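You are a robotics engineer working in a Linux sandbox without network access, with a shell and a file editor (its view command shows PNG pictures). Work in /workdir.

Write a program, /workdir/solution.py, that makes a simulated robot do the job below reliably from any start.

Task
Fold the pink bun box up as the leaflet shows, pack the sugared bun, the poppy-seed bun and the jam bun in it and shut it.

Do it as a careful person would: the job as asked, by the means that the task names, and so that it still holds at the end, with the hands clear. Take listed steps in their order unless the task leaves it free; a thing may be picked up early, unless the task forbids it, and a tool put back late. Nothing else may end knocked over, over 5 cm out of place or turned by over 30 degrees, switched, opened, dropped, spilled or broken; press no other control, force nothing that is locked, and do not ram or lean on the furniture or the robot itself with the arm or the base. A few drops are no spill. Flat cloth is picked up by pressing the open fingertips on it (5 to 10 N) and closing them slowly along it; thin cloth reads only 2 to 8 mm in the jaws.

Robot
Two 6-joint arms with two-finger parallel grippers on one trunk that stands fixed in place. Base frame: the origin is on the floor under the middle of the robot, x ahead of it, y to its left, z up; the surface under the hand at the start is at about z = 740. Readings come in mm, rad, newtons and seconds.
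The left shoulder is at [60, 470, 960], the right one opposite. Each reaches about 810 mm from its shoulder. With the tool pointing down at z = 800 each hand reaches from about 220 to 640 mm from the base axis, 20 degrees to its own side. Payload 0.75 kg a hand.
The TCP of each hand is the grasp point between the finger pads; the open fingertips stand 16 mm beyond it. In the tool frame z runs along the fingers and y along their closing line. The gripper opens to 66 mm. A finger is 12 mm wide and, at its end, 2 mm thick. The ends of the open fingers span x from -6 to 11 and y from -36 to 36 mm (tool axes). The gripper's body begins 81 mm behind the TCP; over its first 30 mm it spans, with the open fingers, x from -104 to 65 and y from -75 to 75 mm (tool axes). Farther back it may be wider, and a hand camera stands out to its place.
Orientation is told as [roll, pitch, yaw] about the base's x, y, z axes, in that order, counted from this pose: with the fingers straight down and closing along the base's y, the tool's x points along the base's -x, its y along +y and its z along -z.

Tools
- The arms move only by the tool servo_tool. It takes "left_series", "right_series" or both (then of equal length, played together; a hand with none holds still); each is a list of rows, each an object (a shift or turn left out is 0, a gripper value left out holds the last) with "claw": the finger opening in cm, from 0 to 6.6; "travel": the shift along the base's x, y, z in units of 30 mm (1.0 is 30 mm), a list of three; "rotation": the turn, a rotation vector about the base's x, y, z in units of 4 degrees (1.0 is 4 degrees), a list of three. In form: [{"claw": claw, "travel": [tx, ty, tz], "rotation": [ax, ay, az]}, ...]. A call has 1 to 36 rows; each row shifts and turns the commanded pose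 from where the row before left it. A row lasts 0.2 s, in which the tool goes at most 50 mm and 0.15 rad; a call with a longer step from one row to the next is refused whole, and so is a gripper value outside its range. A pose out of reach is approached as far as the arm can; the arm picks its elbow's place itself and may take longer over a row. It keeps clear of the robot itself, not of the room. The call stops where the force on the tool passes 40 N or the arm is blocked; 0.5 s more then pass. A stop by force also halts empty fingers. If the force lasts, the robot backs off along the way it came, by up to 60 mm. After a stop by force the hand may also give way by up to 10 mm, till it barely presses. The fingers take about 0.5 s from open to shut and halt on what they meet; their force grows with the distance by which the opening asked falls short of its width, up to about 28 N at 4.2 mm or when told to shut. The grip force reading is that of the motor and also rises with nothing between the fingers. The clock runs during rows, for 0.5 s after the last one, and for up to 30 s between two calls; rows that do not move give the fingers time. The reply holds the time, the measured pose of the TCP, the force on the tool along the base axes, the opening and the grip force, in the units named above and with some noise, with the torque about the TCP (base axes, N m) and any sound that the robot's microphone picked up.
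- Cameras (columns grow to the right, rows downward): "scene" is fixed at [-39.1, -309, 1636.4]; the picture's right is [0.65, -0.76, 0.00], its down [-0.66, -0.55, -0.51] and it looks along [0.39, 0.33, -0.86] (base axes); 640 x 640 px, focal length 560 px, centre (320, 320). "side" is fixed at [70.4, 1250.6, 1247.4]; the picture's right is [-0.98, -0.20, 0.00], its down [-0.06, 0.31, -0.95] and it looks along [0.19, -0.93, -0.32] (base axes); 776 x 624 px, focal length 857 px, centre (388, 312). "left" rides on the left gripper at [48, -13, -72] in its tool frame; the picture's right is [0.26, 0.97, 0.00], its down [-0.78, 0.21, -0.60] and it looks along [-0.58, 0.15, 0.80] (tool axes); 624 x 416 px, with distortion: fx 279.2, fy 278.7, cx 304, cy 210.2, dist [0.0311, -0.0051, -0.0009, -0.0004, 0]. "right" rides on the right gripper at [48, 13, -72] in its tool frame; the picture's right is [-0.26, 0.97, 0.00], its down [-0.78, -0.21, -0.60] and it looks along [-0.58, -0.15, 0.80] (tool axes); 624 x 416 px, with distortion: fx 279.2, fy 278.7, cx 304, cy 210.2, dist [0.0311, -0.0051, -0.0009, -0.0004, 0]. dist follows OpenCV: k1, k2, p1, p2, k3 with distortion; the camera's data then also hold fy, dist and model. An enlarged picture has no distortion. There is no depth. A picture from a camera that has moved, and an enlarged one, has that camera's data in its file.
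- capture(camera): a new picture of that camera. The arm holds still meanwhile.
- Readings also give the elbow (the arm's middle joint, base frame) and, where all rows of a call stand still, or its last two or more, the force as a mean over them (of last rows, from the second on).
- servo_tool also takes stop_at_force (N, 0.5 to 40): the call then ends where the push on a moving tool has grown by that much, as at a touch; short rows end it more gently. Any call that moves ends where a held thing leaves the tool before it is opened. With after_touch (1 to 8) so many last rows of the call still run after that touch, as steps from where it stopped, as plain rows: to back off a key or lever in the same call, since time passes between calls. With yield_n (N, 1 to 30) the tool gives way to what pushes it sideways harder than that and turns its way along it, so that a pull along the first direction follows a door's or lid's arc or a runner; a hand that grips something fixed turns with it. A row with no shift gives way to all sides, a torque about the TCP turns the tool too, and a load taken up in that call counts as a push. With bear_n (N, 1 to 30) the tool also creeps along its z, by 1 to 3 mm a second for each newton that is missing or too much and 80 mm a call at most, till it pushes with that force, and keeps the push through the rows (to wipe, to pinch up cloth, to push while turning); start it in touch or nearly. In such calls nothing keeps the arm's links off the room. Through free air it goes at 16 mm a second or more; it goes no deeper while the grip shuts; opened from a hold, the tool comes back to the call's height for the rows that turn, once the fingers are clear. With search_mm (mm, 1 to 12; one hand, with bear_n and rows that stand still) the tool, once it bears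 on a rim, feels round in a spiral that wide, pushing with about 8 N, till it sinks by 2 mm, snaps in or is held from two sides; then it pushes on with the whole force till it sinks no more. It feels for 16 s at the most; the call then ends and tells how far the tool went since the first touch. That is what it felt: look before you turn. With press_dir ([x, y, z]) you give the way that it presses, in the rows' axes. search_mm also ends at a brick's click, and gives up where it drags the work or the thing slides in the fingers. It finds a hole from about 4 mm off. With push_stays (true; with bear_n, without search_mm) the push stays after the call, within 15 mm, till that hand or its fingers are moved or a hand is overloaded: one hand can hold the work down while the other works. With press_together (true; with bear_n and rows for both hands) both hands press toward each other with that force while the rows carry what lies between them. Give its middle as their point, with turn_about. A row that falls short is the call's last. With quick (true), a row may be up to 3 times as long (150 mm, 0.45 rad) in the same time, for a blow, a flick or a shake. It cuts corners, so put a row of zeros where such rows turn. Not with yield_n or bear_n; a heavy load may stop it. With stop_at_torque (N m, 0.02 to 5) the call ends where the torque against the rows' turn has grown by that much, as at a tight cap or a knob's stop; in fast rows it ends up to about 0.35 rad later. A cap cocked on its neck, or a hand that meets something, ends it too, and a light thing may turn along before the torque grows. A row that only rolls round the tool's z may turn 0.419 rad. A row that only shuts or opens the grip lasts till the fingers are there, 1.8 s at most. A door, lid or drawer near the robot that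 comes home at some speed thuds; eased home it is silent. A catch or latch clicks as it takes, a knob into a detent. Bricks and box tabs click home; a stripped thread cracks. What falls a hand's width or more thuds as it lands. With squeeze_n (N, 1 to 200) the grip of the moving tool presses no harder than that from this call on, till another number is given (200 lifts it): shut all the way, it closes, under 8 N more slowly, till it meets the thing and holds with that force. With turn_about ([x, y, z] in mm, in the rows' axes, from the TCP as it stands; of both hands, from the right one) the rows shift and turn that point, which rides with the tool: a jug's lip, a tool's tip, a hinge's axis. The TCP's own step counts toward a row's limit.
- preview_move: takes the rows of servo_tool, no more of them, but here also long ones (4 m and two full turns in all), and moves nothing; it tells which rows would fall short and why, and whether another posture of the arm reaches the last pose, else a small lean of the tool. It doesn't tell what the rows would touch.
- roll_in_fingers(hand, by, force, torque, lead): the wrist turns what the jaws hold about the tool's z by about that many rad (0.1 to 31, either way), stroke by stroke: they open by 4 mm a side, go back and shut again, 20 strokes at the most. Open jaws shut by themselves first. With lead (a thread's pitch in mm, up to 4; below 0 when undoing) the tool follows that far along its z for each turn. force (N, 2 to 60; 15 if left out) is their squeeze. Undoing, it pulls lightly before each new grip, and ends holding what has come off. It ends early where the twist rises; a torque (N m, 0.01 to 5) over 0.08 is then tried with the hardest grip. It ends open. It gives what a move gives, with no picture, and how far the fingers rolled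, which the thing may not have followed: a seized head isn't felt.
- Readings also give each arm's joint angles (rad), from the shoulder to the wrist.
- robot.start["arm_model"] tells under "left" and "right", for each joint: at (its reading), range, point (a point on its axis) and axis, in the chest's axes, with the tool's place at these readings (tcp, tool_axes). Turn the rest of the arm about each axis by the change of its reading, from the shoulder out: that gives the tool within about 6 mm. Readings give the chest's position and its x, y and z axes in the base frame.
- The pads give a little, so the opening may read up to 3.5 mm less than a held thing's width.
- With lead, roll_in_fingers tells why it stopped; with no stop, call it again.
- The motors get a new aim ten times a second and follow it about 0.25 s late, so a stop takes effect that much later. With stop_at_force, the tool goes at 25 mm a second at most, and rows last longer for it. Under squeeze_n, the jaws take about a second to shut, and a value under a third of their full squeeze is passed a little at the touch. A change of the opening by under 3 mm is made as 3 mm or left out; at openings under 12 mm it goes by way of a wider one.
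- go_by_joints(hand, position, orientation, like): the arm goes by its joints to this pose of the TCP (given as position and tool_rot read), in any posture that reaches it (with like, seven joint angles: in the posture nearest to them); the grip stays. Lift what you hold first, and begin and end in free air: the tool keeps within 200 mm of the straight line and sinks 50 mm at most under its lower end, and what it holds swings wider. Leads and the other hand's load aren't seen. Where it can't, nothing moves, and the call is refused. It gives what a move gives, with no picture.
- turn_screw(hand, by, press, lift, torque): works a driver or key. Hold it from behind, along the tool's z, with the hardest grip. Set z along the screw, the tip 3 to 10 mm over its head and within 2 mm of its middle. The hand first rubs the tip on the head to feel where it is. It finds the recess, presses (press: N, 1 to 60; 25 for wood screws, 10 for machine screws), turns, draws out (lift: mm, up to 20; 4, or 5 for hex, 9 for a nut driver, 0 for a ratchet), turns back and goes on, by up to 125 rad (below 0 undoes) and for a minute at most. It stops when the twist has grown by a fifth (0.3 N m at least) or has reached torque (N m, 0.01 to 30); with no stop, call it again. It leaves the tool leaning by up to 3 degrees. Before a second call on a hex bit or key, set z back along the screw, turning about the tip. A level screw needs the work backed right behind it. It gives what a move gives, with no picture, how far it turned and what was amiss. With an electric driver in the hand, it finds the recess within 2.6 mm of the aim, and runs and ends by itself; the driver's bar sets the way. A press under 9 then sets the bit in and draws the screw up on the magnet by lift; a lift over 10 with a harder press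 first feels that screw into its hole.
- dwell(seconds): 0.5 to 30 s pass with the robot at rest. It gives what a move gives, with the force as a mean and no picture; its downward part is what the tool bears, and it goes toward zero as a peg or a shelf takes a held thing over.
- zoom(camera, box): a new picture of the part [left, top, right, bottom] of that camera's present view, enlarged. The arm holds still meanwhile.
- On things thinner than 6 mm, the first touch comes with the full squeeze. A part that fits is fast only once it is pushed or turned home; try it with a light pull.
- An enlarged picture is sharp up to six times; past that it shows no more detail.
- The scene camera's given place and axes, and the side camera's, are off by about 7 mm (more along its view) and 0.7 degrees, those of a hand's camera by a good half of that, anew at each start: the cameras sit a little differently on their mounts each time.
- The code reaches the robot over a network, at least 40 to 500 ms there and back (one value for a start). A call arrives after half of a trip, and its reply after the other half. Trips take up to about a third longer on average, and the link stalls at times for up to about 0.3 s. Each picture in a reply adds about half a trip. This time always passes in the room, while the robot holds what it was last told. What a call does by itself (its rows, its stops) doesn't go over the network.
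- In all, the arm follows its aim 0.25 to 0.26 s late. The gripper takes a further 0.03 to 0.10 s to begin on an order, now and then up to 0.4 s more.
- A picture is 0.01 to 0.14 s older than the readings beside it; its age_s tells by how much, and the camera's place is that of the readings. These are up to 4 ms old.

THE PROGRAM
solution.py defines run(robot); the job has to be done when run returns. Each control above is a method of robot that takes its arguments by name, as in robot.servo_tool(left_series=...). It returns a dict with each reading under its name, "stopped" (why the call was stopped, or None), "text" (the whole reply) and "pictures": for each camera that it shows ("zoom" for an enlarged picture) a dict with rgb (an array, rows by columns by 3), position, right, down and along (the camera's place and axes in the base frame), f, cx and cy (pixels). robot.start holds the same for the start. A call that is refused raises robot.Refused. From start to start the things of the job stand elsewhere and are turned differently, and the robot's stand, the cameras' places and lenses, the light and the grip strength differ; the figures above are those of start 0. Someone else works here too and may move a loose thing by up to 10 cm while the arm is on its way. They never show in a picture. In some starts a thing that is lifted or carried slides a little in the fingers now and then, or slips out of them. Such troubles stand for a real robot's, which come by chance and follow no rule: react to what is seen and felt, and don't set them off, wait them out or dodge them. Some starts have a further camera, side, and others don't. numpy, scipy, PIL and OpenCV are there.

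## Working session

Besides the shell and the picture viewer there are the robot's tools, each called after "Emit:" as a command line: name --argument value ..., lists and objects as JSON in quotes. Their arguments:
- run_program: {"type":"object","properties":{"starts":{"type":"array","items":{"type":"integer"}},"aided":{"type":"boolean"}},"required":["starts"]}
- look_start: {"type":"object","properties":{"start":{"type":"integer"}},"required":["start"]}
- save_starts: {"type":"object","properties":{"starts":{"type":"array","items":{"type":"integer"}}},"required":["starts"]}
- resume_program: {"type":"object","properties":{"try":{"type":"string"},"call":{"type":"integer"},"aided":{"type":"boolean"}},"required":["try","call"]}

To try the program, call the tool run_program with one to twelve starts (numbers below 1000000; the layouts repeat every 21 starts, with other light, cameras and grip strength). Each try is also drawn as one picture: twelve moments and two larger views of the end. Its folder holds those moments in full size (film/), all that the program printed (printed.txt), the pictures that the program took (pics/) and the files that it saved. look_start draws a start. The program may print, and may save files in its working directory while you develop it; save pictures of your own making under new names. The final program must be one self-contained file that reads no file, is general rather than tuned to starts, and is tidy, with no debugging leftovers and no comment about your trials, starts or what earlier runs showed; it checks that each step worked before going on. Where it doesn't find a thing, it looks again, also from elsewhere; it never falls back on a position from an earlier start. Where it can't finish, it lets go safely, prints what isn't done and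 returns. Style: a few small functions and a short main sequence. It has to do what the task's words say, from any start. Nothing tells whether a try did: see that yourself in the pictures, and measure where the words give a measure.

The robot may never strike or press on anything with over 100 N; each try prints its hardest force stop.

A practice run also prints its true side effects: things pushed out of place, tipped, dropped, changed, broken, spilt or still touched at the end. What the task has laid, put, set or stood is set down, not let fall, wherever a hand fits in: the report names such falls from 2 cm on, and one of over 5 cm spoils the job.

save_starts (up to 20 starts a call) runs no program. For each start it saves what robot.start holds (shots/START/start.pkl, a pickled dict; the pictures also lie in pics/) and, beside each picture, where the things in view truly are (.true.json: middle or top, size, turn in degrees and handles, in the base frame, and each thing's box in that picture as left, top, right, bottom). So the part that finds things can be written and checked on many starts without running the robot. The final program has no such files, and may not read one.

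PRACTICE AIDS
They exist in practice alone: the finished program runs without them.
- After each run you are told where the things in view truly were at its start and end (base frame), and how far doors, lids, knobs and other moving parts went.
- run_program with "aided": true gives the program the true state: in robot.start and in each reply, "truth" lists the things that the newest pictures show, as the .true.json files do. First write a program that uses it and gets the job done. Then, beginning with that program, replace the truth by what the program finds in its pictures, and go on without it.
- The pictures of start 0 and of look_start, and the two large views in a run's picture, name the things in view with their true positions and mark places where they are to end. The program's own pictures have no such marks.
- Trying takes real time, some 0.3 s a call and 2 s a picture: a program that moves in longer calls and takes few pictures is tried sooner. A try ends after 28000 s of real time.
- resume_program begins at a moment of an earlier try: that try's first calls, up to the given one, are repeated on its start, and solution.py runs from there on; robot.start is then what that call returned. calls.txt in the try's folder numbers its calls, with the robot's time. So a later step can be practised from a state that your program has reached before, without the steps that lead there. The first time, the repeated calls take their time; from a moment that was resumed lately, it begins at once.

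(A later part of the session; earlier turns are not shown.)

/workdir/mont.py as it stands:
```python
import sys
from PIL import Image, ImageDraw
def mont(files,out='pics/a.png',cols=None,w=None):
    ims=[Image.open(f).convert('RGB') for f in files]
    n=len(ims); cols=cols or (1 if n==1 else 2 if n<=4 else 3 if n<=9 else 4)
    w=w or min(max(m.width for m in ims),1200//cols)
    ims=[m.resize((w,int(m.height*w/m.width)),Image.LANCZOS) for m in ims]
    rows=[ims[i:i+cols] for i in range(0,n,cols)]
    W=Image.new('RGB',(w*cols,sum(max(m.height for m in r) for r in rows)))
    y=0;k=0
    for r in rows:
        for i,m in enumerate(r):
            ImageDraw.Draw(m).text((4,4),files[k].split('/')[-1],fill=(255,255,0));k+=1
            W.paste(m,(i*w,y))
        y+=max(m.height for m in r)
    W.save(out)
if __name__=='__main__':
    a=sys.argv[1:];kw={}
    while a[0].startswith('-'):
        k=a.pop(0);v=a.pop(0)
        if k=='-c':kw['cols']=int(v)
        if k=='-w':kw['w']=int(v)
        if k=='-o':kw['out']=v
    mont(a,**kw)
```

```bash
cd /workdir; cp final_105.py solution.py; wc -l dev/*.py final.py; ls runs/107_start219 runs/107_start219/pics | head -80; cat runs/107_start219/printed.txt | head -40
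```

```text
    11 dev/b1.py
    12 dev/bump.py
    75 dev/bun.py
   327 dev/core.py
    21 dev/d1.py
     8 dev/d2.py
   138 dev/dbg.py
     9 dev/e1.py
    29 dev/e10.py
    18 dev/e2.py
    22 dev/e3.py
    29 dev/e4.py
    32 dev/e5.py
    29 dev/e6.py
    12 dev/e7.py
    40 dev/e8.py
    20 dev/e9.py
   339 dev/eye.py
    48 dev/fault.py
    29 dev/feas.py
    71 dev/geo.py
    15 dev/hue.py
    16 dev/kin0.py
     3 dev/lagstat.py
     7 dev/lay.py
    97 dev/lib0.py
   230 dev/lid.py
    17 dev/lockstat.py
   134 dev/main.py
     3 dev/off.py
   314 dev/ops.py
    10 dev/ovl.py
    25 dev/park.py
    14 dev/pinstat.py
    23 dev/plan.py
     9 dev/r1.py
     9 dev/r2.py
     9 dev/r3.py
    12 dev/r4.py
     7 dev/r5.py
    31 dev/rep.py
   321 dev/rig.py
    17 dev/s1.py
    21 dev/s2.py
    29 dev/s3.py
    12 dev/s4.py
    44 dev/s5.py
    37 dev/s6.py
   103 dev/s7.py
    14 dev/s7_b.py
   113 dev/s7_old.py
     8 dev/sub.py
    18 dev/t1.py
    21 dev/t2.py
    27 dev/t3.py
    45 dev/t4.py
    17 dev/t5.py
    16 dev/t6.py
    26 dev/t7.py
     7 dev/t8.py
     9 dev/t9.py
    19 dev/top.py
    72 dev/vis0.py
   104 dev/x0.py
  1740 final.py
  5144 total
runs/107_start219:
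calls.txt
film
film.png
log.txt
pics
printed.txt
solution.py
trace.txt
v01_7left.png
v02_7right.png
v03_7scene.png
v04_trouble.png
v05_24left.png
v06_24right.png
v07_24scene.png
v08_trouble.png
v09_41left.png
v10_41right.png
v11_41scene.png
v12_trouble.png

runs/107_start219/pics:
000_left.json
000_left.png
000_right.json
000_right.png
000_scene.json
000_scene.png
000_side.json
000_side.png
006_left.json
006_left.png
007_right.json
007_right.png
008_scene.json
008_scene.png
009_scene.json
009_scene.png
010_zoom.json
010_zoom.png
026_left.json
026_left.png
027_right.json
027_right.png
028_scene.json
028_scene.png
029_scene.json
029_scene.png
030_zoom.json
030_zoom.png
046_left.json
046_left.png
047_right.json
047_right.png
048_scene.json
048_scene.png
049_scene.json
049_scene.png
050_zoom.json
050_zoom.png
066_left.json
066_left.png
067_right.json
067_right.png
068_scene.json
068_scene.png
085_left.json
085_left.png
086_right.json
086_right.png
087_scene.json
087_scene.png
```

```bash
cd /workdir; cat dev/rig.py
```

```text
# ---------------------------------------------------------------- moving about the box

OTHER = {'left': 'right', 'right': 'left'}
READY = {name: vec(270, 400 * side, 1020) for name, side in SIDES.items()}
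ASIDE = {name: vec(10, 700 * side, 1020) for name, side in SIDES.items()}
LOOKOUTS = {'left': [(290, 220, 1000)], 'right': [(290, -220, 1000), (430, -220, 1000), (330, -350, 1000), (270, -60, 1020)]}
# The angle at which each fold comes to rest when it has been made, and the least that will do.
RESTING = {'front': (88, 68), 'back ear': (90, 68), 'front ear': (92, 70), 'inner': (92, 65), 'outer': (30, 16),
           'wing': (96, 70), 'lid': (90, 84)}
LOCKED = 90, 78
ONE_LAYER, LID_AND_WING, DOUBLE_WALL = 0.9, 4.5, 5.5


def resting(crease):
    return RESTING[crease.removeprefix('left ').removeprefix('right ')]


class Rig:
    """The hands and the eyes, with the moves that all steps share."""

    def __init__(self, robot):
        self.robot, self.hands = robot, Hands(robot)
        self.arms, self.move, self.eyes = self.hands.arms, self.hands.move, Eyes(self.hands)
        self.platter = self.flat_place = self.packing_place = self.trouble = None
        self.locked = set()

    @property
    def box(self):
        return self.eyes.box

    def drawn_in(self, name, pose):
        """The pose, brought toward the shoulder as far as the arm needs it."""
        arm = self.arms[name]
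        inward = unit((arm.shoulder - pose.tip) * [1, 1, 0])
        return next((pose.moved(inward * far) for far in range(0, 200, 10) if arm.reaches([pose.moved(inward * far)])), pose)

    def above(self, name, pose):
        """The pose raised clear of the box's highest edge."""
        return self.drawn_in(name, pose.moved(UP * max(0, self.box.surface()[:, 2].max() + 30 - pose.tip[2])))

    def travel(self, name, pose, back=70, then=()):
        """Go to a pose from above and along the fingers, in a posture that suits the poses to follow."""
        way = [self.above(name, pose.drawn_back(back)), pose.drawn_back(back), pose]
        posture = self.arms[name].posture([*way, *then], 0)
        if posture is None:
            raise Trouble(f'the {name} hand cannot reach its work')
        self.rise(name)
        self.hands.place(name, way[0], posture)
        self.hands.settle({name: way}, step=30)

    def approach(self, name, pose, back=70, then=()):
        self.travel(name, pose, back, then)
        self.locate(name)

    def rise(self, name, claw=None):
        """Bring a hand to where it can go anywhere by its joints."""
        goal = self.arms[name].goal
        if np.allclose(goal.tip, ASIDE[name]):
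            self.hands.place(name, Pose(READY[name], DOWNWARD))
        else:
            self.move({name: self.above(name, goal).moved(claw=claw)}, step=40)

    def station(self, name, tip):
        """Take a free hand to a place high over the table, fingers down and open."""
        if not np.allclose(self.arms[name].goal.tip, tip):
            self.rise(name, 66)
            self.hands.place(name, Pose(tip, DOWNWARD))

    def let_go(self, name, claw=34, back=90):
        """Take the push off, open the fingers if they are shut, and draw them out."""
        goal = self.arms[name].goal
        if goal.push.any():
            self.move({name: goal.moved()})
        if goal.claw < 10:
            self.hands.grip(name, max(claw, self.arms[name].width + 8))
        if goal.tip[2] < self.box.surface()[:, 2].max() + 25:
            goal = self.arms[name].goal
            self.move({name: [goal.drawn_back(3), self.drawn_in(name, goal.drawn_back(back))]})

    def park(self, *names):
        """Take the hands off the box and out of the scene camera's view."""
        for name in sorted(names, key=lambda name: self.arms[name].goal.claw < 20):
            if not np.allclose(self.arms[name].goal.tip, ASIDE[name]):
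                self.let_go(name)
                self.station(name, READY[name])
                self.station(name, ASIDE[name])

    def first_in_reach(self, name, paths):
        """The index of the first of the paths that the arm can follow, well clear of the robot's stand if it can."""
        for room, (index, path) in product((18, 0), enumerate(paths)):
            if not any(pose.meets_stand(room) for pose in path) and self.arms[name].reaches([path[0].drawn_back(70), *path]):
                return index
        raise Trouble(f'the {name} hand cannot reach its work')

    def look(self, name):
        return self.eyes.track(self.eyes.shoot(name))

    def locate(self, name):
        """Look at the box from a hand and from afar, and search for it if it is not where it was."""
        before, pictures = self.box.place, []
        for camera in (name, 'scene'):
            pictures.append(self.eyes.shoot(camera))
            if self.eyes.track(pictures[-1]):
                return
        estimate = self.eyes.state()
        self.eyes.search(pictures, 112, 40)
        if not any([self.eyes.track(picture) for picture in pictures[::-1]]):
            self.eyes.adopt(*estimate)
            raise Trouble('the box is not to be seen')
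        if (np.abs(self.box.place - before) > (15, 15, 8)).any():
            raise Trouble('the box was moved')

    def clamp(self, name, thickness):
        """Shut the fingers, and feel that they have card of the right thickness between them."""
        self.hands.grip(name, 0)
        if not thickness * 0.35 < self.arms[name].width < thickness + 2:
            raise Trouble(f'the {name} fingers miss the card')

    def stays(self, crease):
        return self.box.angles[crease] >= resting(crease)[1]

    def check(self, name, crease, rest=None):
        """See that a crease has stayed folded. What a glance finds amiss is left for a review to settle."""
        expected, least = rest or resting(crease)
        self.eyes.expect(crease, expected, 7)
        self.eyes.loosen(2, 1)
        before = self.eyes.state()
        pictures = [self.eyes.shoot(camera) for camera in (name, 'scene')]
        self.eyes.search(pictures, 8, 4, [crease])
        if not any([self.eyes.track(picture) for picture in pictures]) or self.box.angles[crease] < least:
            self.eyes.adopt(*before)
            raise Trouble(f'the {crease} does not stay folded')

    def view_from_above(self, name):
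        side = SIDES[name]
        self.station(name, vec(290, side * np.clip(side * self.box.place[1] + 120, 20, 340), 1000))
        return self.eyes.shoot(name)

    def overview(self):
        """A picture from each hand and one from afar, with nothing in the way."""
        pictures = []
        for name in SIDES:
            pictures.append(self.view_from_above(name))
            self.park(name)
        return [*pictures, self.eyes.shoot('scene')]

    def review(self, creases):
        """Find the box and some of its folds afresh."""
        pictures, before = self.overview(), self.eyes.state()
        self.eyes.search(pictures, 112, 40, creases)
        if sum([self.eyes.track(picture) for picture in pictures]) < 2:
            self.eyes.adopt(*before)
            raise Trouble('the box is not to be seen')


def survey(rig):
    """Find the blank, and look at it from several sides with each hand to learn where the hands truly are."""
    eyes = rig.eyes = Eyes(rig.hands)
    for name in SIDES:
        rig.station(name, vec(*LOOKOUTS[name][0]))
    pictures = [eyes.shoot(camera) for camera in ('left', 'right', 'scene')]
    if not all([eyes.find_fingers(picture, 66) for picture in pictures[:2]]):
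        raise Trouble('the hand cameras do not show the fingers')
    eyes.search(pictures, 256, 64)
    if not any([eyes.track(picture) for picture in pictures]):
        raise Trouble('the blank is not to be seen')
    for name in SIDES:
        rig.park(OTHER[name])
        look_around(rig, name)
    rig.platter = Platter(list(find_buns(rig, BUN_PLACES).values()))
    ahead = np.clip(rig.box.surface()[:, 0].min() + 60, 353, 360)
    rig.flat_place = roomiest(rig, [(ahead, y, 0) for y in np.linspace(176 + (ahead - 353) * 0.7, 210, 8)], ())
    rig.packing_place = roomiest(rig, [(345, 50, 0), (341, 58, 0), (338, 66, 0)], UPRIGHT)


def look_around(rig, name):
    arm, seen = rig.arms[name], 0
    rig.station(name, vec(*LOOKOUTS[name][0]))
    for x, y, height, swing, lean in ((-90, 0, 170, -25, 10), (-40, 90, 110, -60, 0), (-60, -60, 90, 3, 25),
                                      (-100, 20, 60, -25, 0), (60, 40, 130, -35, -15)):
        spot = vec(max(rig.box.place[0], 340) + x, rig.box.place[1] + y * arm.side, TABLE + height)
        out = unit((spot - arm.shoulder) * [1, 1, 0])
        views = [Pose(spot - out * back, about(np.cross(out, UP), lean + min(back / 4, 20)) @ about(UP, swing * arm.side) @ DOWNWARD, 66)
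                 for back in range(0, 400, 20)]
        view = next((view for view in views if arm.reaches([arm.goal, arm.goal.toward(view, 0.5), view])), None)
        if view:
            rig.move({name: view}, step=45, turn=8)
            seen += rig.look(name)
    if seen < 3:
        raise Trouble(f'the {name} hand does not see the blank')


UPRIGHT = ('front', 'back', 'right outer', 'right top', 'right inner', 'right front ear', 'right back ear')


def roomiest(rig, places, upright):
    """The first place at which the box keeps well clear of the platter, or else the one with the most room."""
    angles = {crease: 90 * (crease in upright) for crease in CREASES}
    return vec(*max(places, key=lambda place: min(33, rig.platter.gap(Box(place, angles).surface()))))


def pressing(box, name, u, v, swing=0):
    """The pose in which a hand presses on the flat card, leaning to its own side."""
    inward = between(-SIDES[name] * box.v, box.u, swing)
    return Pose(box.at(u, v * SIDES[name], CARD + 2.7), aim(between(-UP, inward, 33), inward), 14)


def hold(rig, name, u):
    """Press the base on the table."""
    poses = [[pressing(rig.box, name, u, *spot)] for spot in ((76, 0), (86, 0), (92, 8), (94, 18))]
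    pose, = poses[rig.first_in_reach(name, poses)]
    rig.travel(name, pose.moved(UP * 6))
    rig.move({name: pose.moved(push=-UP * 26)}, step=3)


DRAG_SPOTS = [(30, 84, 0), (30, 84, -25), (30, 84, 25), (30, 135, 0), (20, 135, 25), (0, 200, 0), (0, 200, 25), (-30, 205, 35),
              (30, 0, 0), (30, 0, -25)]


def pull_clear(rig):
    """Where the platter lies on the blank, the right hand holds it while the left pulls the blank from under it."""
    platter, box = rig.platter, rig.box
    depth = -platter.gap(box.surface())
    if depth < 10:
        return
    away = platter.across * np.sign(platter.across @ (box.origin - platter.middle))
    spot = platter.middle - away * 30 - platter.along * 42 - UP * BUN_HEIGHT / 2
    stop = Pose(spot, aim(between(-UP, away, 15), platter.along), 14)
    rig.travel('right', stop.moved(UP * 8))
    rig.move({'right': stop.moved(push=-UP * 10)}, step=3)
    paths = [[pose, pose.moved(away * (depth + 30))] for pose in (pressing(box, 'left', *spot) for spot in DRAG_SPOTS)]
    first, last = paths[rig.first_in_reach('left', paths)]
    rig.travel('left', first.moved(UP * 6), then=[last])
    rig.move({'left': [first.moved(push=-UP * 15), last.moved(push=away * 8 - UP * 15)]}, step=4)
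    rig.eyes.forget(PLACE, vec(10, 10, 6), box.place + last.tip - first.tip)
    rig.park(*SIDES)
    rig.review([])
    if platter.gap(rig.box.surface()) < 0:
        raise Trouble('the blank does not come out from under the platter')


def drag(rig, place, push=7):
    """Slide the blank to a place with a hand on either end."""
    start, spots = rig.box, {}
    for name in SIDES:
        paths = [[pressing(box, name, *spot) for box in (start, Box(place, start.angles))] for spot in DRAG_SPOTS]
        choice = rig.first_in_reach(name, paths)
        spots[name] = DRAG_SPOTS[choice]
        rig.approach(name, paths[choice][0].drawn_back(70), 0, paths[choice])

    def poses(where, height, force):
        return {name: pressing(Box(where, start.angles), name, *spot).moved(UP * height, push=-UP * force)
                for name, spot in spots.items()}

    def line():
        left, right = (arm.pose().tip for arm in rig.arms.values())
        return (left + right) / 2, np.degrees(np.arctan2(*(left - right)[1::-1]))

    start = rig.box
    rig.hands.settle(poses(start.place, 6, 0))
    rig.move(poses(start.place, 0, push), step=3)
    (middle, heading), reached, target = line(), start.place, place
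    for _ in range(3):
        way = [poses(reached + (target - reached) * k / 6, 0, push) for k in range(7)]
        pulls = {name: unit(way[-1][name].tip - way[0][name].tip) * push * 0.5 for name in spots}
        rig.move({name: [step[name].moved(push=pulls[name] - UP * push) for step in way[1:]] for name in spots}, step=8, turn=2)
        now, turn = line()[0], line()[1] - heading
        reached = np.r_[(now + about(UP, turn) @ (start.origin - middle))[:2], start.place[2] + turn]
        rig.eyes.forget(PLACE, vec(8, 8, 4), reached)
        target = target + (place - reached) * 0.8
        if (np.abs(place - reached) < (5, 5, 2)).all() or not all(
                rig.arms[name].reaches([pose]) for name, pose in poses(target, 0, 0).items()):
            break
    rig.move(poses(reached, 8, 0))
    rig.move({name: pose.drawn_back(90) for name, pose in poses(reached, 8, 0).items()})
    for name in SIDES:
        rig.locate(name)
    rig.park(*SIDES)


def wall_grip(box, wall, claw):
    """The pose in which a hand has the standing front wall or a locked side wall between its fingers."""
    if wall == 'front':
        return Pose(box.at(-53, 58, 37), aim(between(between(box.u, -UP, 91), -box.v, 33), -box.v), claw)
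    return Pose(box.at(-12, 102.8 * SIDES[wall], 42), aim(between(-UP, box.u, 15), -box.u), claw)


def take_wall(rig, name, wall, push=0):
    rig.approach(name, wall_grip(rig.box, wall, 50).drawn_back(50), 30)
    pose = wall_grip(rig.box, wall, 42)
    rig.hands.settle({name: pose})
    rig.clamp(name, ONE_LAYER if wall == 'front' else DOUBLE_WALL)
    rig.move({name: pose.moved(claw=0, push=-UP * push)})
    if wall == 'front':
        rig.eyes.expect('front', 90, 1.5)


def carry(rig, place):
    """Slide the box to a place by a wall, with the left hand if that reaches."""
    wall = min(rig.locked, default='front')
    ends = [wall_grip(box, wall, 0).drawn_back(far) for far in (80, 0) for box in (rig.box, Box(place, rig.box.angles))]
    name = 'left' if wall != 'right' or rig.arms['left'].reaches(ends) else 'right'
    take_wall(rig, name, wall)
    start = rig.box
    path = [wall_grip(Box(start.place + (place - start.place) * k / 4, start.angles), wall, 0) for k in range(1, 5)]
    rig.hands.settle({name: path}, step=10, turn=3)
    rig.eyes.forget(PLACE, vec(4, 4, 3), place)
    rig.let_go(name, 40, 70)
    rig.locate(name)
    rig.park(name)


def arrange(rig, slide, place, within):
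    """Bring the box to a working place, unless it is near enough. After trouble it has to be nearer."""
    for share in (0.5 if rig.trouble else 1, 1, 1, 1, 1):
        if (np.abs(rig.box.place - place) < vec(*within) * share).all():
            return
        slide(rig, place)
    raise Trouble('the box does not slide into place')
```

```bash
cd /workdir; cat dev/eye.py
```

```text
# ---------------------------------------------------------------- the box

# The blank's own frame: u runs from the front wall to the lid, v to the left.
# Each panel: parent, a point of its crease, the way it extends from there, and its outline (for v >= 0).
MIDDLE_PANELS = {
    'base': (None, (0, 0), (1, 0), [(53.5, 0), (53.5, 105.7), (-53.5, 105.7), (-53.5, 0)]),
    'front': ('base', (-53.5, 0), (-1, 0), [(-53.5, 0), (-53.5, 103.5), (-114.7, 103.5), (-114.7, 10.6), (-111, 9.9),
                                            (-107.3, 7.5), (-104.9, 4), (-104.1, 0)]),
    'back': ('base', (53.5, 0), (1, 0), [(115.4, 0), (115.4, 103.5), (53.5, 103.5), (53.5, 0)]),
    'lid': ('back', (115.4, 0), (1, 0), [(220, 0), (220, 98), (115.4, 98), (115.4, 0)]),
    'tuck': ('lid', (220, 0), (1, 0), [(276, 0), (276, 73), (274.4, 80.5), (269.5, 87), (262.5, 91.3), (255, 93),
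                                       (220, 93), (220, 0)]),
}
SIDE_PANELS = {
    'wing': ('lid', 98, [(215, 98), (195.5, 150.6), (162.3, 150.6), (149, 142.6), (137.5, 133.5), (128.2, 123.5),
                         (121.8, 113.5), (118.9, 106), (117, 98)]),
    'back ear': ('back', 103.5, [(113.4, 103.5), (112, 126.5), (97.5, 151.8), (61, 151.8), (55.3, 148.5), (55.3, 103.5)]),
    'front ear': ('front', 103.5, [(-55.3, 103.5), (-55.3, 148.5), (-61, 151.8), (-97.5, 151.8), (-112, 126.5),
                                   (-113.4, 103.5)]),
    'outer': ('base', 105.7, [(53.8, 105.7), (53.8, 167.8), (-53.8, 167.8), (-53.8, 105.7)]),
    'top': ('outer', 167.8, [(51, 167.8), (51, 172.9), (-51, 172.9), (-51, 167.8)]),
    'inner': ('top', 172.9, [(50.8, 172.9), (48, 231), (38, 231), (36.5, 232.8), (20, 232.8), (18, 231), (-18, 231),
                             (-20, 232.8), (-36.5, 232.8), (-38, 231), (-48, 231), (-50.8, 172.9)]),
}
SIDES = {'left': 1, 'right': -1}
CARD = 1.8


def panel_table():
    panels = {name: (parent, vec(*at, 0), vec(*out, 0), np.array(half + [(u, -v) for u, v in half[-2:0:-1]], float))
              for name, (parent, at, out, half) in MIDDLE_PANELS.items()}
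    for side, s in SIDES.items():
        for name, (parent, v, outline) in SIDE_PANELS.items():
            parent = parent if parent in MIDDLE_PANELS else f'{side} {parent}'
            panels[f'{side} {name}'] = parent, vec(0, v * s, 0), vec(0, s, 0), (np.array(outline) * [1, s])[::s]
    return panels


PANELS = panel_table()
NAMES = list(PANELS)
CREASES = NAMES[1:]


def outline_samples(spacing=4.0):
    """Points along all panels' outlines: their panel, place and outward direction."""
    samples = []
    for index, (_, _, _, outline) in enumerate(PANELS.values()):
        for a, b in zip(outline, np.roll(outline, -1, 0)):
            count = max(1, int(np.linalg.norm(b - a) / spacing))
            out = unit(vec(b[1] - a[1], a[0] - b[0], 0))
            samples += [(index, np.r_[a + (b - a) * (k + 0.5) / count, 0], out) for k in range(count)]
    return [np.array(column) for column in zip(*samples)]


def panel_masks():
    masks = np.zeros((len(PANELS), 600, 600), np.uint8)
    for mask, (_, _, _, outline) in zip(masks, PANELS.values()):
        cv2.fillPoly(mask, [np.round((outline + 300) * 8).astype(np.int32)], 1, shift=3)
    return masks.astype(bool)


EDGE_PANEL, EDGE_POINT, EDGE_OUT = outline_samples()
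EDGE_STARTS = np.flatnonzero(np.diff(EDGE_PANEL)) + 1
MASKS = panel_masks()
FACE_CELLS = np.argwhere(MASKS[:, ::12, ::12])
FACE_PANEL, FACE_POINT = FACE_CELLS[:, 0], (FACE_CELLS[:, ::-1] * 12.0 - 300) * [1, 1, 0]


class Box:
    """The box at a place (x, y, heading) with its creases folded by the given angles."""

    def __init__(self, place, angles):
        self.place, self.angles = np.array(place, float), dict(angles)
        self.R, self.origin = about(UP, place[2]), vec(place[0], place[1], TABLE)
        self.u, self.v = self.R[:, 0], self.R[:, 1]
        frames = {'base': (self.R, self.origin + UP * CARD / 2)}
        for name in CREASES:
            parent, at, out, _ = PANELS[name]
            turn, (R, p) = rotation(vec(out[1], -out[0], 0) * np.radians(self.angles[name])), frames[parent]
            frames[name] = R @ turn, p + R @ (at - turn @ at)
        self.turns, self.shifts = (np.array(column) for column in zip(*frames.values()))

    def at(self, u, v, height=0.0):
        return self.origin + self.R @ vec(u, v, height)

    def on(self, panel, u, v, off=0.0):
        index = NAMES.index(panel)
        return self.shifts[index] + self.turns[index] @ vec(u, v, off)

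    def folded(self, angles):
        return Box(self.place, {**self.angles, **angles})

    def points(self, panels, flat):
        return np.einsum('nij,nj->ni', self.turns[panels], flat) + self.shifts[panels]

    def surface(self):
        return np.vstack([self.points(EDGE_PANEL, EDGE_POINT), self.points(FACE_PANEL, FACE_POINT)])

    def hits(self, eye, rays):
        """The nearest panel that each ray meets, or -1."""
        eyes, rays = np.einsum('kji,kj->ki', self.turns, eye - self.shifts), rays @ self.turns
        far = -eyes[:, None, 2] / np.where(np.abs(rays[..., 2]) > 1e-9, rays[..., 2], 1e-9)
        cell = np.clip(eyes[:, None, :2] + rays[..., :2] * far[..., None] + 300.5, 0, 599).astype(int)
        far = np.where(MASKS[np.arange(len(PANELS))[:, None], cell[..., 1], cell[..., 0]] & (far > 0), far, np.inf)
        return np.where(np.isfinite(far.min(0)), far.argmin(0), -1)


# ---------------------------------------------------------------- seeing

class Picture:
    """A picture with its lens, the camera's place as told, and maps of what is pink and what is the robot."""

    def __init__(self, data, camera, arm=None):
        self.camera, self.rgb = camera, data['rgb']
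        self.f, self.centre = vec(data['f'], data.get('fy', data['f'])), vec(data['cx'], data['cy'])
        self.dist = np.array(data.get('dist', [0] * 5), float)
        U, _, V = np.linalg.svd(np.array([data['right'], data['down'], data['along']]).T)
        self.told = np.array(data['position'], float), U @ V
        self.q, self.reading = (arm.q, arm.reading) if arm else (None, None)
        self.colour = cv2.GaussianBlur(self.rgb.astype(np.float32), (0, 0), 0.7)
        self.grey = self.colour.mean(2)
        self.pink, self.yellow = (-np.diff(self.colour) / (self.grey[..., None] + 15)).transpose(2, 0, 1)
        dark = ((self.grey < 58) & (self.pink < 0.2)).astype(np.uint8)
        self.dark = cv2.dilate(cv2.morphologyEx(dark, cv2.MORPH_OPEN, np.ones((4, 4))), np.ones((3, 3)))
        self.card = np.where(self.dark, 0, np.where((self.pink > 0.13) & (self.yellow < 0.35 * self.pink), 1.0, -1.0))
        self.coarse = cv2.resize(self.card, None, fx=0.5, fy=0.5, interpolation=cv2.INTER_AREA)

    def project(self, points, view):
        d = (points - view[0]) @ view[1]
        x, y = np.moveaxis(d[..., :2] / np.maximum(d[..., 2:], 10), -1, 0)
        k1, k2, p1, p2, _ = self.dist
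        r = np.minimum(x * x + y * y, 3)
        gain = 1 + k1 * r + k2 * r * r
        return self.centre + self.f * np.stack([x * gain + 2 * p1 * x * y + p2 * (r + 2 * x * x),
                                                y * gain + p1 * (r + 2 * y * y) + 2 * p2 * x * y], -1)

    def rays(self, pixels, view):
        K = np.array([[self.f[0], 0, self.centre[0]], [0, self.f[1], self.centre[1]], [0, 0, 1]])
        flat = cv2.undistortPoints(np.asarray(pixels, float).reshape(-1, 1, 2), K, self.dist)[:, 0]
        return unit(np.c_[flat, np.ones(len(flat))] @ view[1].T)

    def pink_area(self, edge_points, view, near):
        """The area within the panels' outlines that is pink, less that which is not, as if it lay near a point."""
        mask = np.zeros(self.coarse.shape, np.uint8)
        for outline in np.split((self.project(edge_points, view) * 4 - 2).astype(np.int32), EDGE_STARTS):
            cv2.fillPoly(mask, [outline], 1, shift=3)
        return cv2.mean(self.coarse, mask)[0] * cv2.countNonZero(mask) * (2 * np.linalg.norm(near - view[0]) / self.f[0]) ** 2

    def across(self, points, along, outward, view):
        """Where edge points show, and the outward normals of their edges in the picture."""
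        pixels = self.project(points, view)
        normals = unit(self.project(points + along, view) - pixels)[:, ::-1] * [1, -1]
        return pixels, normals * np.sign(((self.project(points + outward, view) - pixels) * normals).sum(1))[:, None]

    def steps(self, image, pixels, normals, span):
        """How much the image falls at each half pixel along the normals, and where the robot is in the way."""
        offsets = np.arange(-span - 3, span + 3.01, 0.5)
        where = np.moveaxis((pixels[:, None] + normals[:, None] * offsets[:, None])[..., ::-1], -1, 0)
        kernel = -np.exp(-(np.arange(-6, 7) / 3) ** 2 / 2) * np.arange(-6, 7)
        fall = cv2.filter2D(map_coordinates(image, where, order=1, mode='nearest'), -1, kernel[None] / kernel[:6].sum())
        hidden = cv2.dilate(map_coordinates(self.dark, where, order=0, cval=1), np.ones((1, 13)))
        return offsets[6:-6], fall[:, 6:-6], hidden[:, 6:-6] > 0


def strongest(offsets, strength):
    """The offset and height of each row's peak, the nearer ones preferred."""
    best = np.clip(np.argmax(strength * (1 - 0.5 * (offsets / offsets[-1]) ** 2), 1), 1, len(offsets) - 2)
    a, b, c = (strength[np.arange(len(best)), best + k] for k in (-1, 0, 1))
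    return offsets[best] + 0.25 * np.clip((a - c) / np.minimum(a - 2 * b + c, -1e-6), -2, 2), b


def finger_edges(width):
    """Points on the edges of the two fingers in the tool's frame, with directions along and out of them."""
    edges = []
    for s in (1, -1):
        inner, outer = vec(-1.07, s * width / 2, 16), vec(8.7, s * (width / 2 + 2.3), 16)
        edges += [(inner + vec(k, 0, 0), vec(1, 0, 0), vec(0, -s, 1)) for k in np.linspace(1.5, 8.3, 5)]
        for start, along, out in ((inner, vec(-0.359, s * 0.098, -1), vec(-1, -s, 0)),
                                  (outer, vec(0.201, s * 0.43, -1), vec(1, s * 0.3, 0))):
            edges += [(start + along * k, along, out) for k in np.linspace(2, 30, 10)]
    return [np.array(column) for column in zip(*edges)]


# One estimate holds the errors of both arms and the scene camera, the present picture's own error, and the box.
ERRORS = {'left': slice(0, 18), 'right': slice(18, 36), 'scene': slice(36, 42)}
SHAKE, PLACE, FOLDS = slice(42, 48), slice(48, 51), slice(51, 67)
WORK_AREA = 380, 150, 0
BENEFIT_OF_DOUBT = 8
ARM_DOUBT = [25] * 6 + [8, 8, 8, 4, 4, 4] + [5, 5, 5, 4, 4, 4]


class Eyes:
    """Keeps the estimate up to date from the edges seen in pictures."""

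    def __init__(self, hands):
        self.hands, self.robot = hands, hands.robot
        doubt = vec(*ARM_DOUBT, *ARM_DOUBT, 12, 12, 12, 8, 8, 12, *[1] * 6, 10, 10, 3, *[0.3] * 16)
        self.adopt(np.zeros(67), np.diag(doubt ** 2))
        self.x[PLACE] = WORK_AREA

    @property
    def box(self):
        return self.box_of(self.x)

    @staticmethod
    def box_of(x):
        return Box(x[PLACE], zip(CREASES, x[FOLDS]))

    def forget(self, part, doubt, value=None):
        self.P[part, :] = self.P[:, part] = 0
        index = np.arange(len(self.x))[part]
        self.P[index, index] = np.square(doubt)
        if value is not None:
            self.x[part] = value

    def expect(self, crease, angle, doubt):
        self.forget(FOLDS.start + CREASES.index(crease), doubt, angle)

    def loosen(self, shift, turn):
        self.P[PLACE, PLACE] += np.diag(vec(shift, shift, turn) ** 2)

    def shoot(self, camera):
        return Picture(self.robot.capture(camera=camera)['pictures'][camera], camera, self.hands.arms.get(camera))

    def view(self, picture, x=None, mount_only=False):
        """The true place and axes of the picture's camera."""
        x = self.x if x is None else x
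        error, (p, R) = x[ERRORS[picture.camera]].reshape(-1, 6), picture.told
        own = error[-1] + (0 if mount_only else x[SHAKE])
        p, R = p + R @ own[3:], R @ rotation(own[:3] / 1000)
        if picture.q is None or mount_only:
            return p, R
        shift, turn = self.hands.arms[picture.camera].correction(picture.q, error)
        return picture.reading[0] + shift + turn @ (p - picture.reading[0]), turn @ R

    def fit(self, match, free, spans):
        """Bring the estimate into line with matched edges. Gives it, its covariance and the remaining misses."""
        x, free = self.x.copy(), np.concatenate([np.arange(len(self.x))[part] for part in free])
        for span in spans:
            misses = match(x, span)
            miss, J = misses(x), []
            for i in free:
                J.append((misses(x + 0.1 * (np.arange(len(x)) == i)) - miss) / 0.1)
            J, noise = np.array(J).T, 0.6 + span / 4
            target, step = J @ (x - self.x)[free] - miss, (x - self.x)[free]
            for _ in range(6):
                weight = 1 / (noise ** 2 + (target - J @ step) ** 2 * 2) / 2
                H = J.T @ (J * weight[:, None])
                gain = self.P[:, free] @ np.linalg.inv(np.eye(len(free)) + H @ self.P[np.ix_(free, free)])
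                x = self.x + gain @ (J.T @ (weight * target))
                step = (x - self.x)[free]
        P = self.P - gain @ H @ self.P[free]
        return x, (P + P.T) / 2, target - J @ step

    def state(self):
        return self.x.copy(), self.P.copy()

    def adopt(self, x, P):
        self.x, self.P = x, P
        for name, arm in self.hands.arms.items():
            arm.error = x[ERRORS[name]].reshape(3, 6)

    def find_fingers(self, picture, width):
        """The outline of the fingers tells how the camera sits on the hand."""
        p, R = picture.reading
        points, along, out = (column @ R.T for column in finger_edges(width))

        def match(x, span):
            pixels, normals = picture.across(points + p, along, out, self.view(picture, x, True))
            offsets, fall, _ = picture.steps(np.minimum(picture.grey, 150), pixels, normals, span)
            found, height = strongest(offsets, -fall)
            seen, targets = height > 8, pixels + normals * found[:, None]
            return lambda y: ((picture.project(points + p, self.view(picture, y, True)) - targets) * normals).sum(1)[seen]

        mount = ERRORS[picture.camera].stop
        x, P, miss = self.fit(match, [slice(mount - 6, mount)], (30, 20, 10, 5, 3, 3))
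        if (np.abs(miss) < 1).sum() < 30:
            return False
        self.adopt(x, P)
        return True

    def outline(self, picture, x):
        """The box's edge points that stand against the background, on whichever face lies outermost."""
        box, view = self.box_of(x), self.view(picture, x)
        turns = box.turns[EDGE_PANEL]
        points, out = box.points(EDGE_PANEL, EDGE_POINT), np.einsum('nij,nj->ni', turns, EDGE_OUT)
        pixels, normals = picture.across(points, np.cross(turns[..., 2], out), out, view)
        face = np.sign(((picture.project(points + turns[..., 2], view) - pixels) * normals).sum(1))
        keep = np.flatnonzero(((pixels > 0) & (pixels < picture.grey.shape[::-1])).all(1) & ((points - view[0]) @ view[1][:, 2] > 30))
        if len(keep):
            margin = (1.5 + 1.5 * picture.f[0] / np.linalg.norm(points - view[0], axis=1))[keep, None] * normals[keep]
            inside, beyond = (box.hits(view[0], picture.rays(pixels[keep] + k * margin, view)) for k in (-1, 1))
            keep = keep[(inside == EDGE_PANEL[keep]) & (beyond < 0)]
        flat = EDGE_POINT[keep] + face[keep, None] * UP * CARD / 2
        return EDGE_PANEL[keep], flat, picture.project(box.points(EDGE_PANEL[keep], flat), view), normals[keep]

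    def track(self, picture, spans=(24, 16, 10, 6, 3, 3)):
        """Fit the box's outline. Tells whether enough of it was found where it should be."""
        self.forget(SHAKE, vec(1.5, 1.5, 1.5, 0.4, 0.4, 0.4), 0)
        self.shown = self.stray = 0

        def match(x, span):
            panels, flat, pixels, normals = self.outline(picture, x)
            if not len(panels):
                return lambda y: np.zeros(1)
            self.stray = (map_coordinates(picture.card, (pixels + normals * 5).T[::-1], order=0) > 0).sum()
            offsets, fall, hidden = picture.steps(picture.pink, pixels, normals, span)
            found, height = strongest(offsets, fall * ~hidden)
            free = ~hidden[:, len(offsets) // 2]
            seen, self.shown = free & (height > 0.08), free.sum()
            panels, flat, targets, normals = panels[seen], flat[seen], (pixels + normals * found[:, None])[seen], normals[seen]
            return lambda y: ((picture.project(self.box_of(y).points(panels, flat), self.view(picture, y)) - targets) * normals).sum(1)

        x, P, miss = self.fit(match, [ERRORS[picture.camera], SHAKE, PLACE, FOLDS], spans)
        self.good = (np.abs(miss) < 1.5).sum()
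        if self.good < max(30, self.shown * (0.6 if self.stray > 0.08 * self.good else 0.4)):
            return False
        self.adopt(x, P)
        return True

    def search(self, pictures, reach, turn, creases=()):
        """Shift and turn the box, and fold the creases any way, till it best covers what is pink in the pictures."""
        box, views = self.box, [self.view(picture) for picture in pictures]
        start = np.r_[box.place, [np.clip(box.angles[crease], -8, 98) for crease in creases]]
        bounds = [(at - far, at + far) for at, far in zip(box.place, (reach, reach, turn))] + [(-10, 100)] * len(creases)

        def cost(values):
            tried = Box(values[:3], {**box.angles, **dict(zip(creases, values[3:]))})
            points = tried.points(EDGE_PANEL, EDGE_POINT)
            covered = sum(picture.pink_area(points, view, box.origin) for picture, view in zip(pictures, views))
            return np.abs(values - start).sum() * BENEFIT_OF_DOUBT - covered

        best = differential_evolution(cost, bounds, x0=start, popsize=10, maxiter=40, tol=0, atol=30, seed=0, polish=False).x
        gc.collect()
        self.forget(PLACE, vec(6, 6, 3), best[:3])
        for crease, angle in zip(creases, best[3:]):
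            self.expect(crease, angle, 6)
```

```bash
cd /workdir; cat runs/107_start219/log.txt | head -60; python3 mont.py -c 3 runs/107_start219/v01_7left.png runs/107_start219/v02_7right.png runs/107_start219/v03_7scene.png runs/107_start219/pics/006_left.png runs/107_start219/pics/007_right.png runs/107_start219/pics/008_scene.png
```

```text
PLAN {np.int64(10), np.int64(6)} {np.str_('jam'): 0.5014229824722042}
   7 look<survey left False 46 / 211 s64 err[ 32. -59.  93.] 
   7 look<survey right False 9 / 43 s5 err[ 32. -59.  93.] 
   7 look<survey scene False 86 / 292 s43 err[ 32. -59.  93.] 
  TROUBLE 7 survey the blank is not to be seen | [327. 122. 741.] -32 t0 
   24 look<survey left False 45 / 209 s66 err[ 35. -61.  95.] 
   24 look<survey right False 10 / 29 s1 err[ 35. -61.  95.] 
   24 look<survey scene False 85 / 290 s44 err[ 35. -61.  95.] 
  TROUBLE 24 survey the blank is not to be seen | [327. 122. 741.] -32 t0 
   41 look<survey left False 46 / 209 s66 err[ 36. -62.  95.] 
   41 look<survey right False 9 / 29 s5 err[ 36. -62.  95.] 
   41 look<survey scene False 84 / 293 s42 err[ 36. -62.  95.] 
  TROUBLE 41 survey the blank is not to be seen | [327. 122. 741.] -32 t0 
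   58 look<survey left False 45 / 211 s64 err[ 33. -62.  94.] 
   58 look<survey right False 12 / 28 s1 err[ 33. -62.  94.] 
   58 look<survey scene False 84 / 293 s44 err[ 33. -62.  94.] 
  TROUBLE 58 survey the blank is not to be seen | [327. 122. 741.] -32 t0 
   73 look<survey left False 46 / 211 s66 err[ 33. -62.  95.] 
   73 look<survey right False 10 / 29 s0 err[ 33. -62.  95.] 
   73 look<survey scene False 85 / 289 s44 err[ 33. -62.  95.] 
  TROUBLE 73 survey the blank is not to be seen | [327. 122. 741.] -32 t0 
FAILED 0 find the blank and the buns
```

View /workdir/pics/a.png

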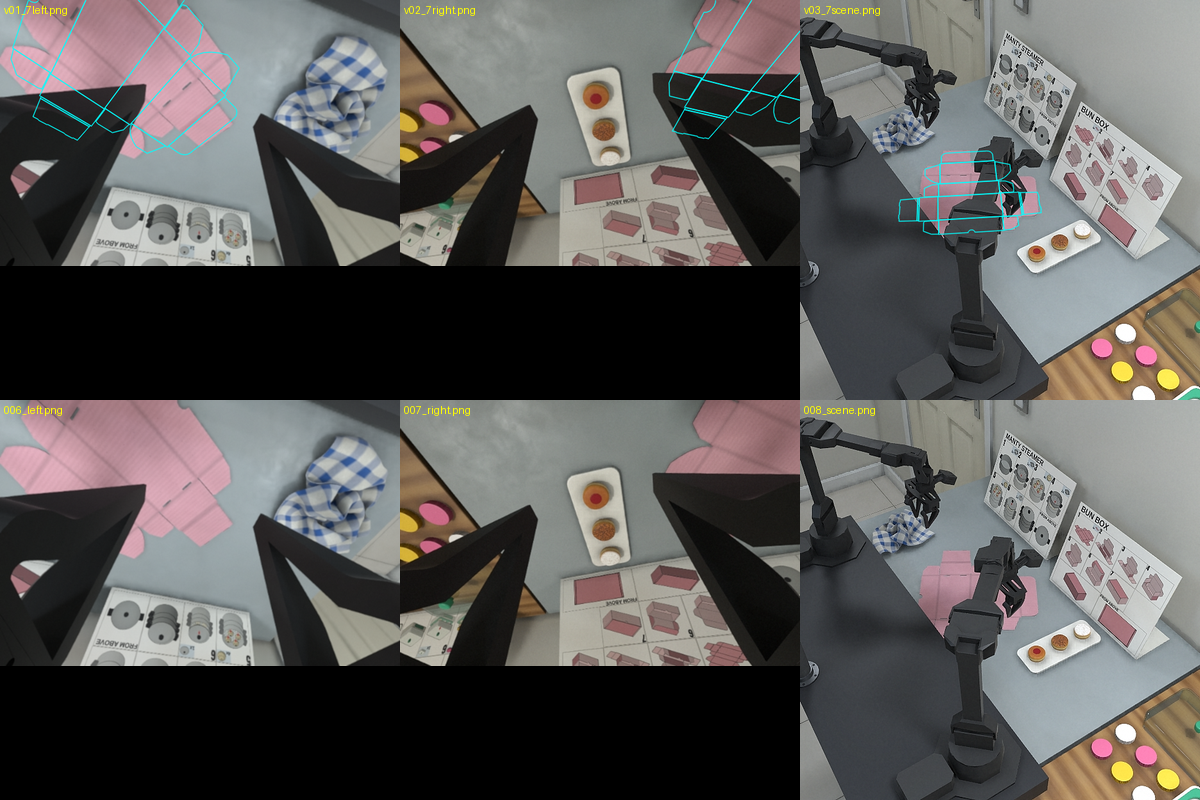

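```bash
cd /workdir; cat dev/dbg.py | head -80; cat dev/fault.py; ls runs | tail -40; grep -h "look<survey" runs/105_start303/log.txt runs/10*_start3*/log.txt | head -5
```

```text
# ---------------------------------------------------------------- dev only
import pickle, time, sys, base64, traceback
from PIL import Image
np.set_printoptions(precision=0, suppress=True, linewidth=220)
LOG = open('log.txt', 'w'); TRACE = open('trace.txt', 'w')
def trace(*a): print(*a, file=TRACE, flush=True)
def log(*a): print(*a, file=LOG, flush=True); trace(*a)
QUIET = ('.png', 'stops so far', 'stopped in row', 'taken', 'joints allow', 'of its own')
SHORT = {'front wall': 'front', 'back wall': 'back', 'tuck flap': 'tuck'}
def ab(k): return ''.join(w[0] for w in k.split()) if ' ' in k else k
class Spy:
    def __init__(s, robot):
        s._r = robot; s.start = robot.start; s.Refused = robot.Refused; s.truth = {}; s.n = 0; s.calls = 0; s.t = 0; s.fresh = []; s.note(robot.start)
    def note(s, r):
        s.t = r.get('time', s.t)
        if 'truth' in r: s.fresh = []
        for t in r.get('truth', []):
            if t['name'] in ('bun platter', 'sugared bun', 'poppy-seed bun', 'jam bun') and t['name'] in s.truth and np.linalg.norm(vec(*t['centre']) - s.truth[t['name']]['centre']) > 3 and (t['name'] == 'bun platter' or s.calls < 550): log('  MOVED', s.calls, t['name'], vec(*s.truth[t['name']]['centre']), vec(*t['centre']))
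            k = t['name'].replace('pink bun box', '').strip() or 'box'
            k = SHORT.get(k, k).replace('outer wall', 'outer').replace('wall top', 'top').replace('inner wall', 'inner').replace('lid wing', 'wing')
            s.truth[k] = t; s.fresh.append(k)
        for l in r.get('text', '').split('\n'):
            if l.strip() and not l.startswith(('left_', 'right_', 'time', 'chest', 'truth', '[', '{')) and not any(w in l for w in QUIET) or any(w in l.lower() for w in ('click', 'sound', 'hear')): log('  TEXT', s.t, l[:200])
        if r.get('stopped'): (trace if 'as much as was asked' in r['stopped'] else log)('  STOP', s.calls, str(r['stopped'])[11:90], *(vec(*r[n + '_wrist_force']) for n in SIDES))
        if 'left_position' in r: s.last = r
        return r
    def __getattr__(s, k):
        def f(**kw):
            s.calls += 1
            return s.note(getattr(s._r, k)(**kw))
        return f
    def folds(s):
        b = s.truth.get('box')
        if not b: return ''
        return f"{vec(*b['centre'])} {b['yaw'] + 90:.0f} t{b['tilt']:.0f} " + ' '.join(f"{ab(k)}{'' if k in s.fresh else '?'}={s.truth[k]['now']:.0f}" for k in CREASES if k in s.truth and abs(s.truth[k]['now']) > 1.5)
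    def save(s, name, rgb):
        s.n += 1; Image.fromarray(rgb).save(f'v{s.n:02d}_{name}.png')
    def snap(s, name, p, half=200, cam='scene'):
        c = s.capture(camera=cam)['pictures'][cam]
        d = np.array(p) - c['position']; z = d @ c['along']; k = half * c['f'] / z; Hh, W = c['rgb'].shape[:2]
        u, v = c['cx'] + c['f'] * (d @ c['right']) / z, c['cy'] + c['f'] * (d @ c['down']) / z
        b = [int(max(0, u - k)), int(max(0, v - k * .75)), int(min(W, u + k)), int(min(Hh, v + k * .75))]
        s.save(name, s.zoom(camera=cam, box=b)['pictures']['zoom']['rgb'])
def overlay(E, pic):
    im = pic.rgb.copy(); box = E.box; view = E.view(pic)
    for i, (_, _, _, o) in enumerate(PANELS.values()):
        P = box.points(np.full(len(o), i), np.c_[o, np.zeros(len(o))])
        if ((P - view[0]) @ view[1][:, 2]).min() > 20: cv2.polylines(im, [np.round(pic.project(P, view) * 8).astype(np.int32)], True, (0, 255, 255), 1, cv2.LINE_AA, 3)
    return im
def where():
    f = sys._getframe(2); out = []
    while f and f.f_code.co_name != 'attempt':
        if f.f_code.co_name not in ('g', '<listcomp>'): out.append(f.f_code.co_name)
        f = f.f_back
    return '<'.join(out[:3])
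RIG = [None]
def errs(rig):
    T = rig.robot.truth; b = rig.box
    if 'box' not in T: return str(b.place) + ' ' + ' '.join(f'{ab(k)}={a:.0f}' for k, a in b.angles.items() if abs(a) > 3)
    return f"err{b.place - vec(*T['box']['centre'][:2], T['box']['yaw'] + 90)} " + ' '.join(f"{ab(k)}{a - T[k]['now']:+.0f}" for k, a in b.angles.items() if k in rig.robot.fresh and abs(a - T[k]['now']) > 3.5)
def st(tag, hs):
    rig = RIG[0]; b = rig.box; out = []
    for h in hs:
        a = rig.arms[h]; p = a.pose()
        out.append(f"{h[0]} tip{(p.tip - b.origin) @ b.R} off{(p.tip - a.goal.tip) @ b.R} F{a.force @ b.R} w{a.width}")
    trace(f' {rig.robot.calls} {tag}', *out, '|', rig.robot.folds())
def wrap(cls, name, after):
    f = getattr(cls, name)
    def g(self, *a, **kw):
        r = f(self, *a, **kw); after(self, r, where(), *a); return r
    setattr(cls, name, g)
wrap(Hands, 'move', lambda s, r, w, paths: st(w, paths))
wrap(Hands, 'grip', lambda s, r, w, name, *a: st('grip<' + w, [name]))
def after_track(s, r, w, pic, *a):
    (trace if r else log)(f'   {s.robot.calls} look<{w}', pic.camera, r, s.good, '/', s.shown, f's{s.stray}', errs(RIG[0]))
    if not r and s.robot.n < 12: s.robot.save(f'{s.robot.calls}{pic.camera}', overlay(s, pic))
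wrap(Eyes, 'track', after_track)
_init = Trouble.__init__


# ---------------------------------------------------------------- dev only: faults
FAULT = dict(box=True, slip=True, rng=None, n=0)
_attempt = attempt
def attempt(rig, step, creases):
    F = FAULT; names = [s for s in steps()]
    if F['rng'] is None:
        F['rng'] = rng = np.random.default_rng(int(abs(sum(rig.robot.start['left_position']) * 1000 + sum(rig.robot.start['right_position']) * 10)))
        F['at'] = set(rng.choice([1, 2, 3, 4, 5, 6, 7, 8, 9, 10, 11, 12, 13, 14], 2, replace=False)) if F['box'] else set()
        F['drop'] = {rng.choice(list(BUN_PLACES)): rng.random()} if F['slip'] else {}
        log('PLAN', F['at'], F['drop'])
    i = F['n']; F['n'] += 1; rng = F['rng']
    if i in F['at']:
        old = rig.box
        for _ in range(200):
            d = between(vec(1, 0, 0), vec(0, 1, 0), rng.uniform(0, 360)) * rng.uniform(45, 95); d[2] = rng.uniform(-10, 10)
            new = Box(old.place + d, old.angles); S = new.surface()
            if rig.platter.gap(S) > 15 and S[:, 0].min() > 190 and 310 < new.place[0] < 420 and 20 < new.place[1] < 290: break
        else: d = None
        if d is not None:
            try:
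                (drag if i <= 2 else carry)(rig, old.place + d)
            except (Trouble, rig.robot.Refused) as e:
                log('  FAULT could not move', e); _withdraw(rig)
            log('  FAULT moved', i, rig.robot.calls, old.place, '->', rig.box.place, rig.robot.folds()[:22])
            rig.eyes.forget(PLACE, vec(2, 2, 1), old.place)
    return _attempt(rig, step, creases)
_deliver = deliver
def deliver(rig, kind, grasp):
    part = FAULT['drop'].pop(kind, None)
    if part is None: return _deliver(rig, kind, grasp)
    move, count = rig.move, [0]
    def faulty(paths, **kw):
        path = paths.get('right')
        if isinstance(path, list) and sys._getframe(1).f_code.co_name == 'deliver':
            count[0] += 1
            if count[0] == (1 if part < 0.6 else 2):
                x = (part / 0.6 if part < 0.6 else (part - 0.6) / 0.4) * len(path); k = int(x)
                before = path[k - 1] if k else rig.arms['right'].goal
                move({'right': path[:k] + [before.toward(path[k], x - k)]}, **kw)
                rig.hands.grip('right', 66); rig.hands.grip('right', 0, 3.5)
                log('  FAULT slip', kind, rig.robot.calls, (rig.arms['right'].goal.tip - rig.box.origin) @ rig.box.R)
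                raise Trouble('the held thing left the tool')
        return move(paths, **kw)
    rig.move = faulty
    try: _deliver(rig, kind, grasp)
    finally: rig.move = move
103_start199
103_start200
103_start202
103_start204
103_start206
103_start207
104_start199
105_start300
105_start301
105_start302
105_start303
105_start304
105_start305
105_start306
105_start307
105_start308
105_start309
105_start310
105_start311
106_start312
106_start313
106_start314
106_start315
106_start316
106_start317
106_start318
106_start319
106_start320
107_start210
107_start211
107_start212
107_start213
107_start214
107_start215
107_start216
107_start218
107_start219
107_start220
107_start221
107_start222grep: runs/105_start303/log.txt: No such file or directory
grep: runs/10*_start3*/log.txt: No such file or directory
```

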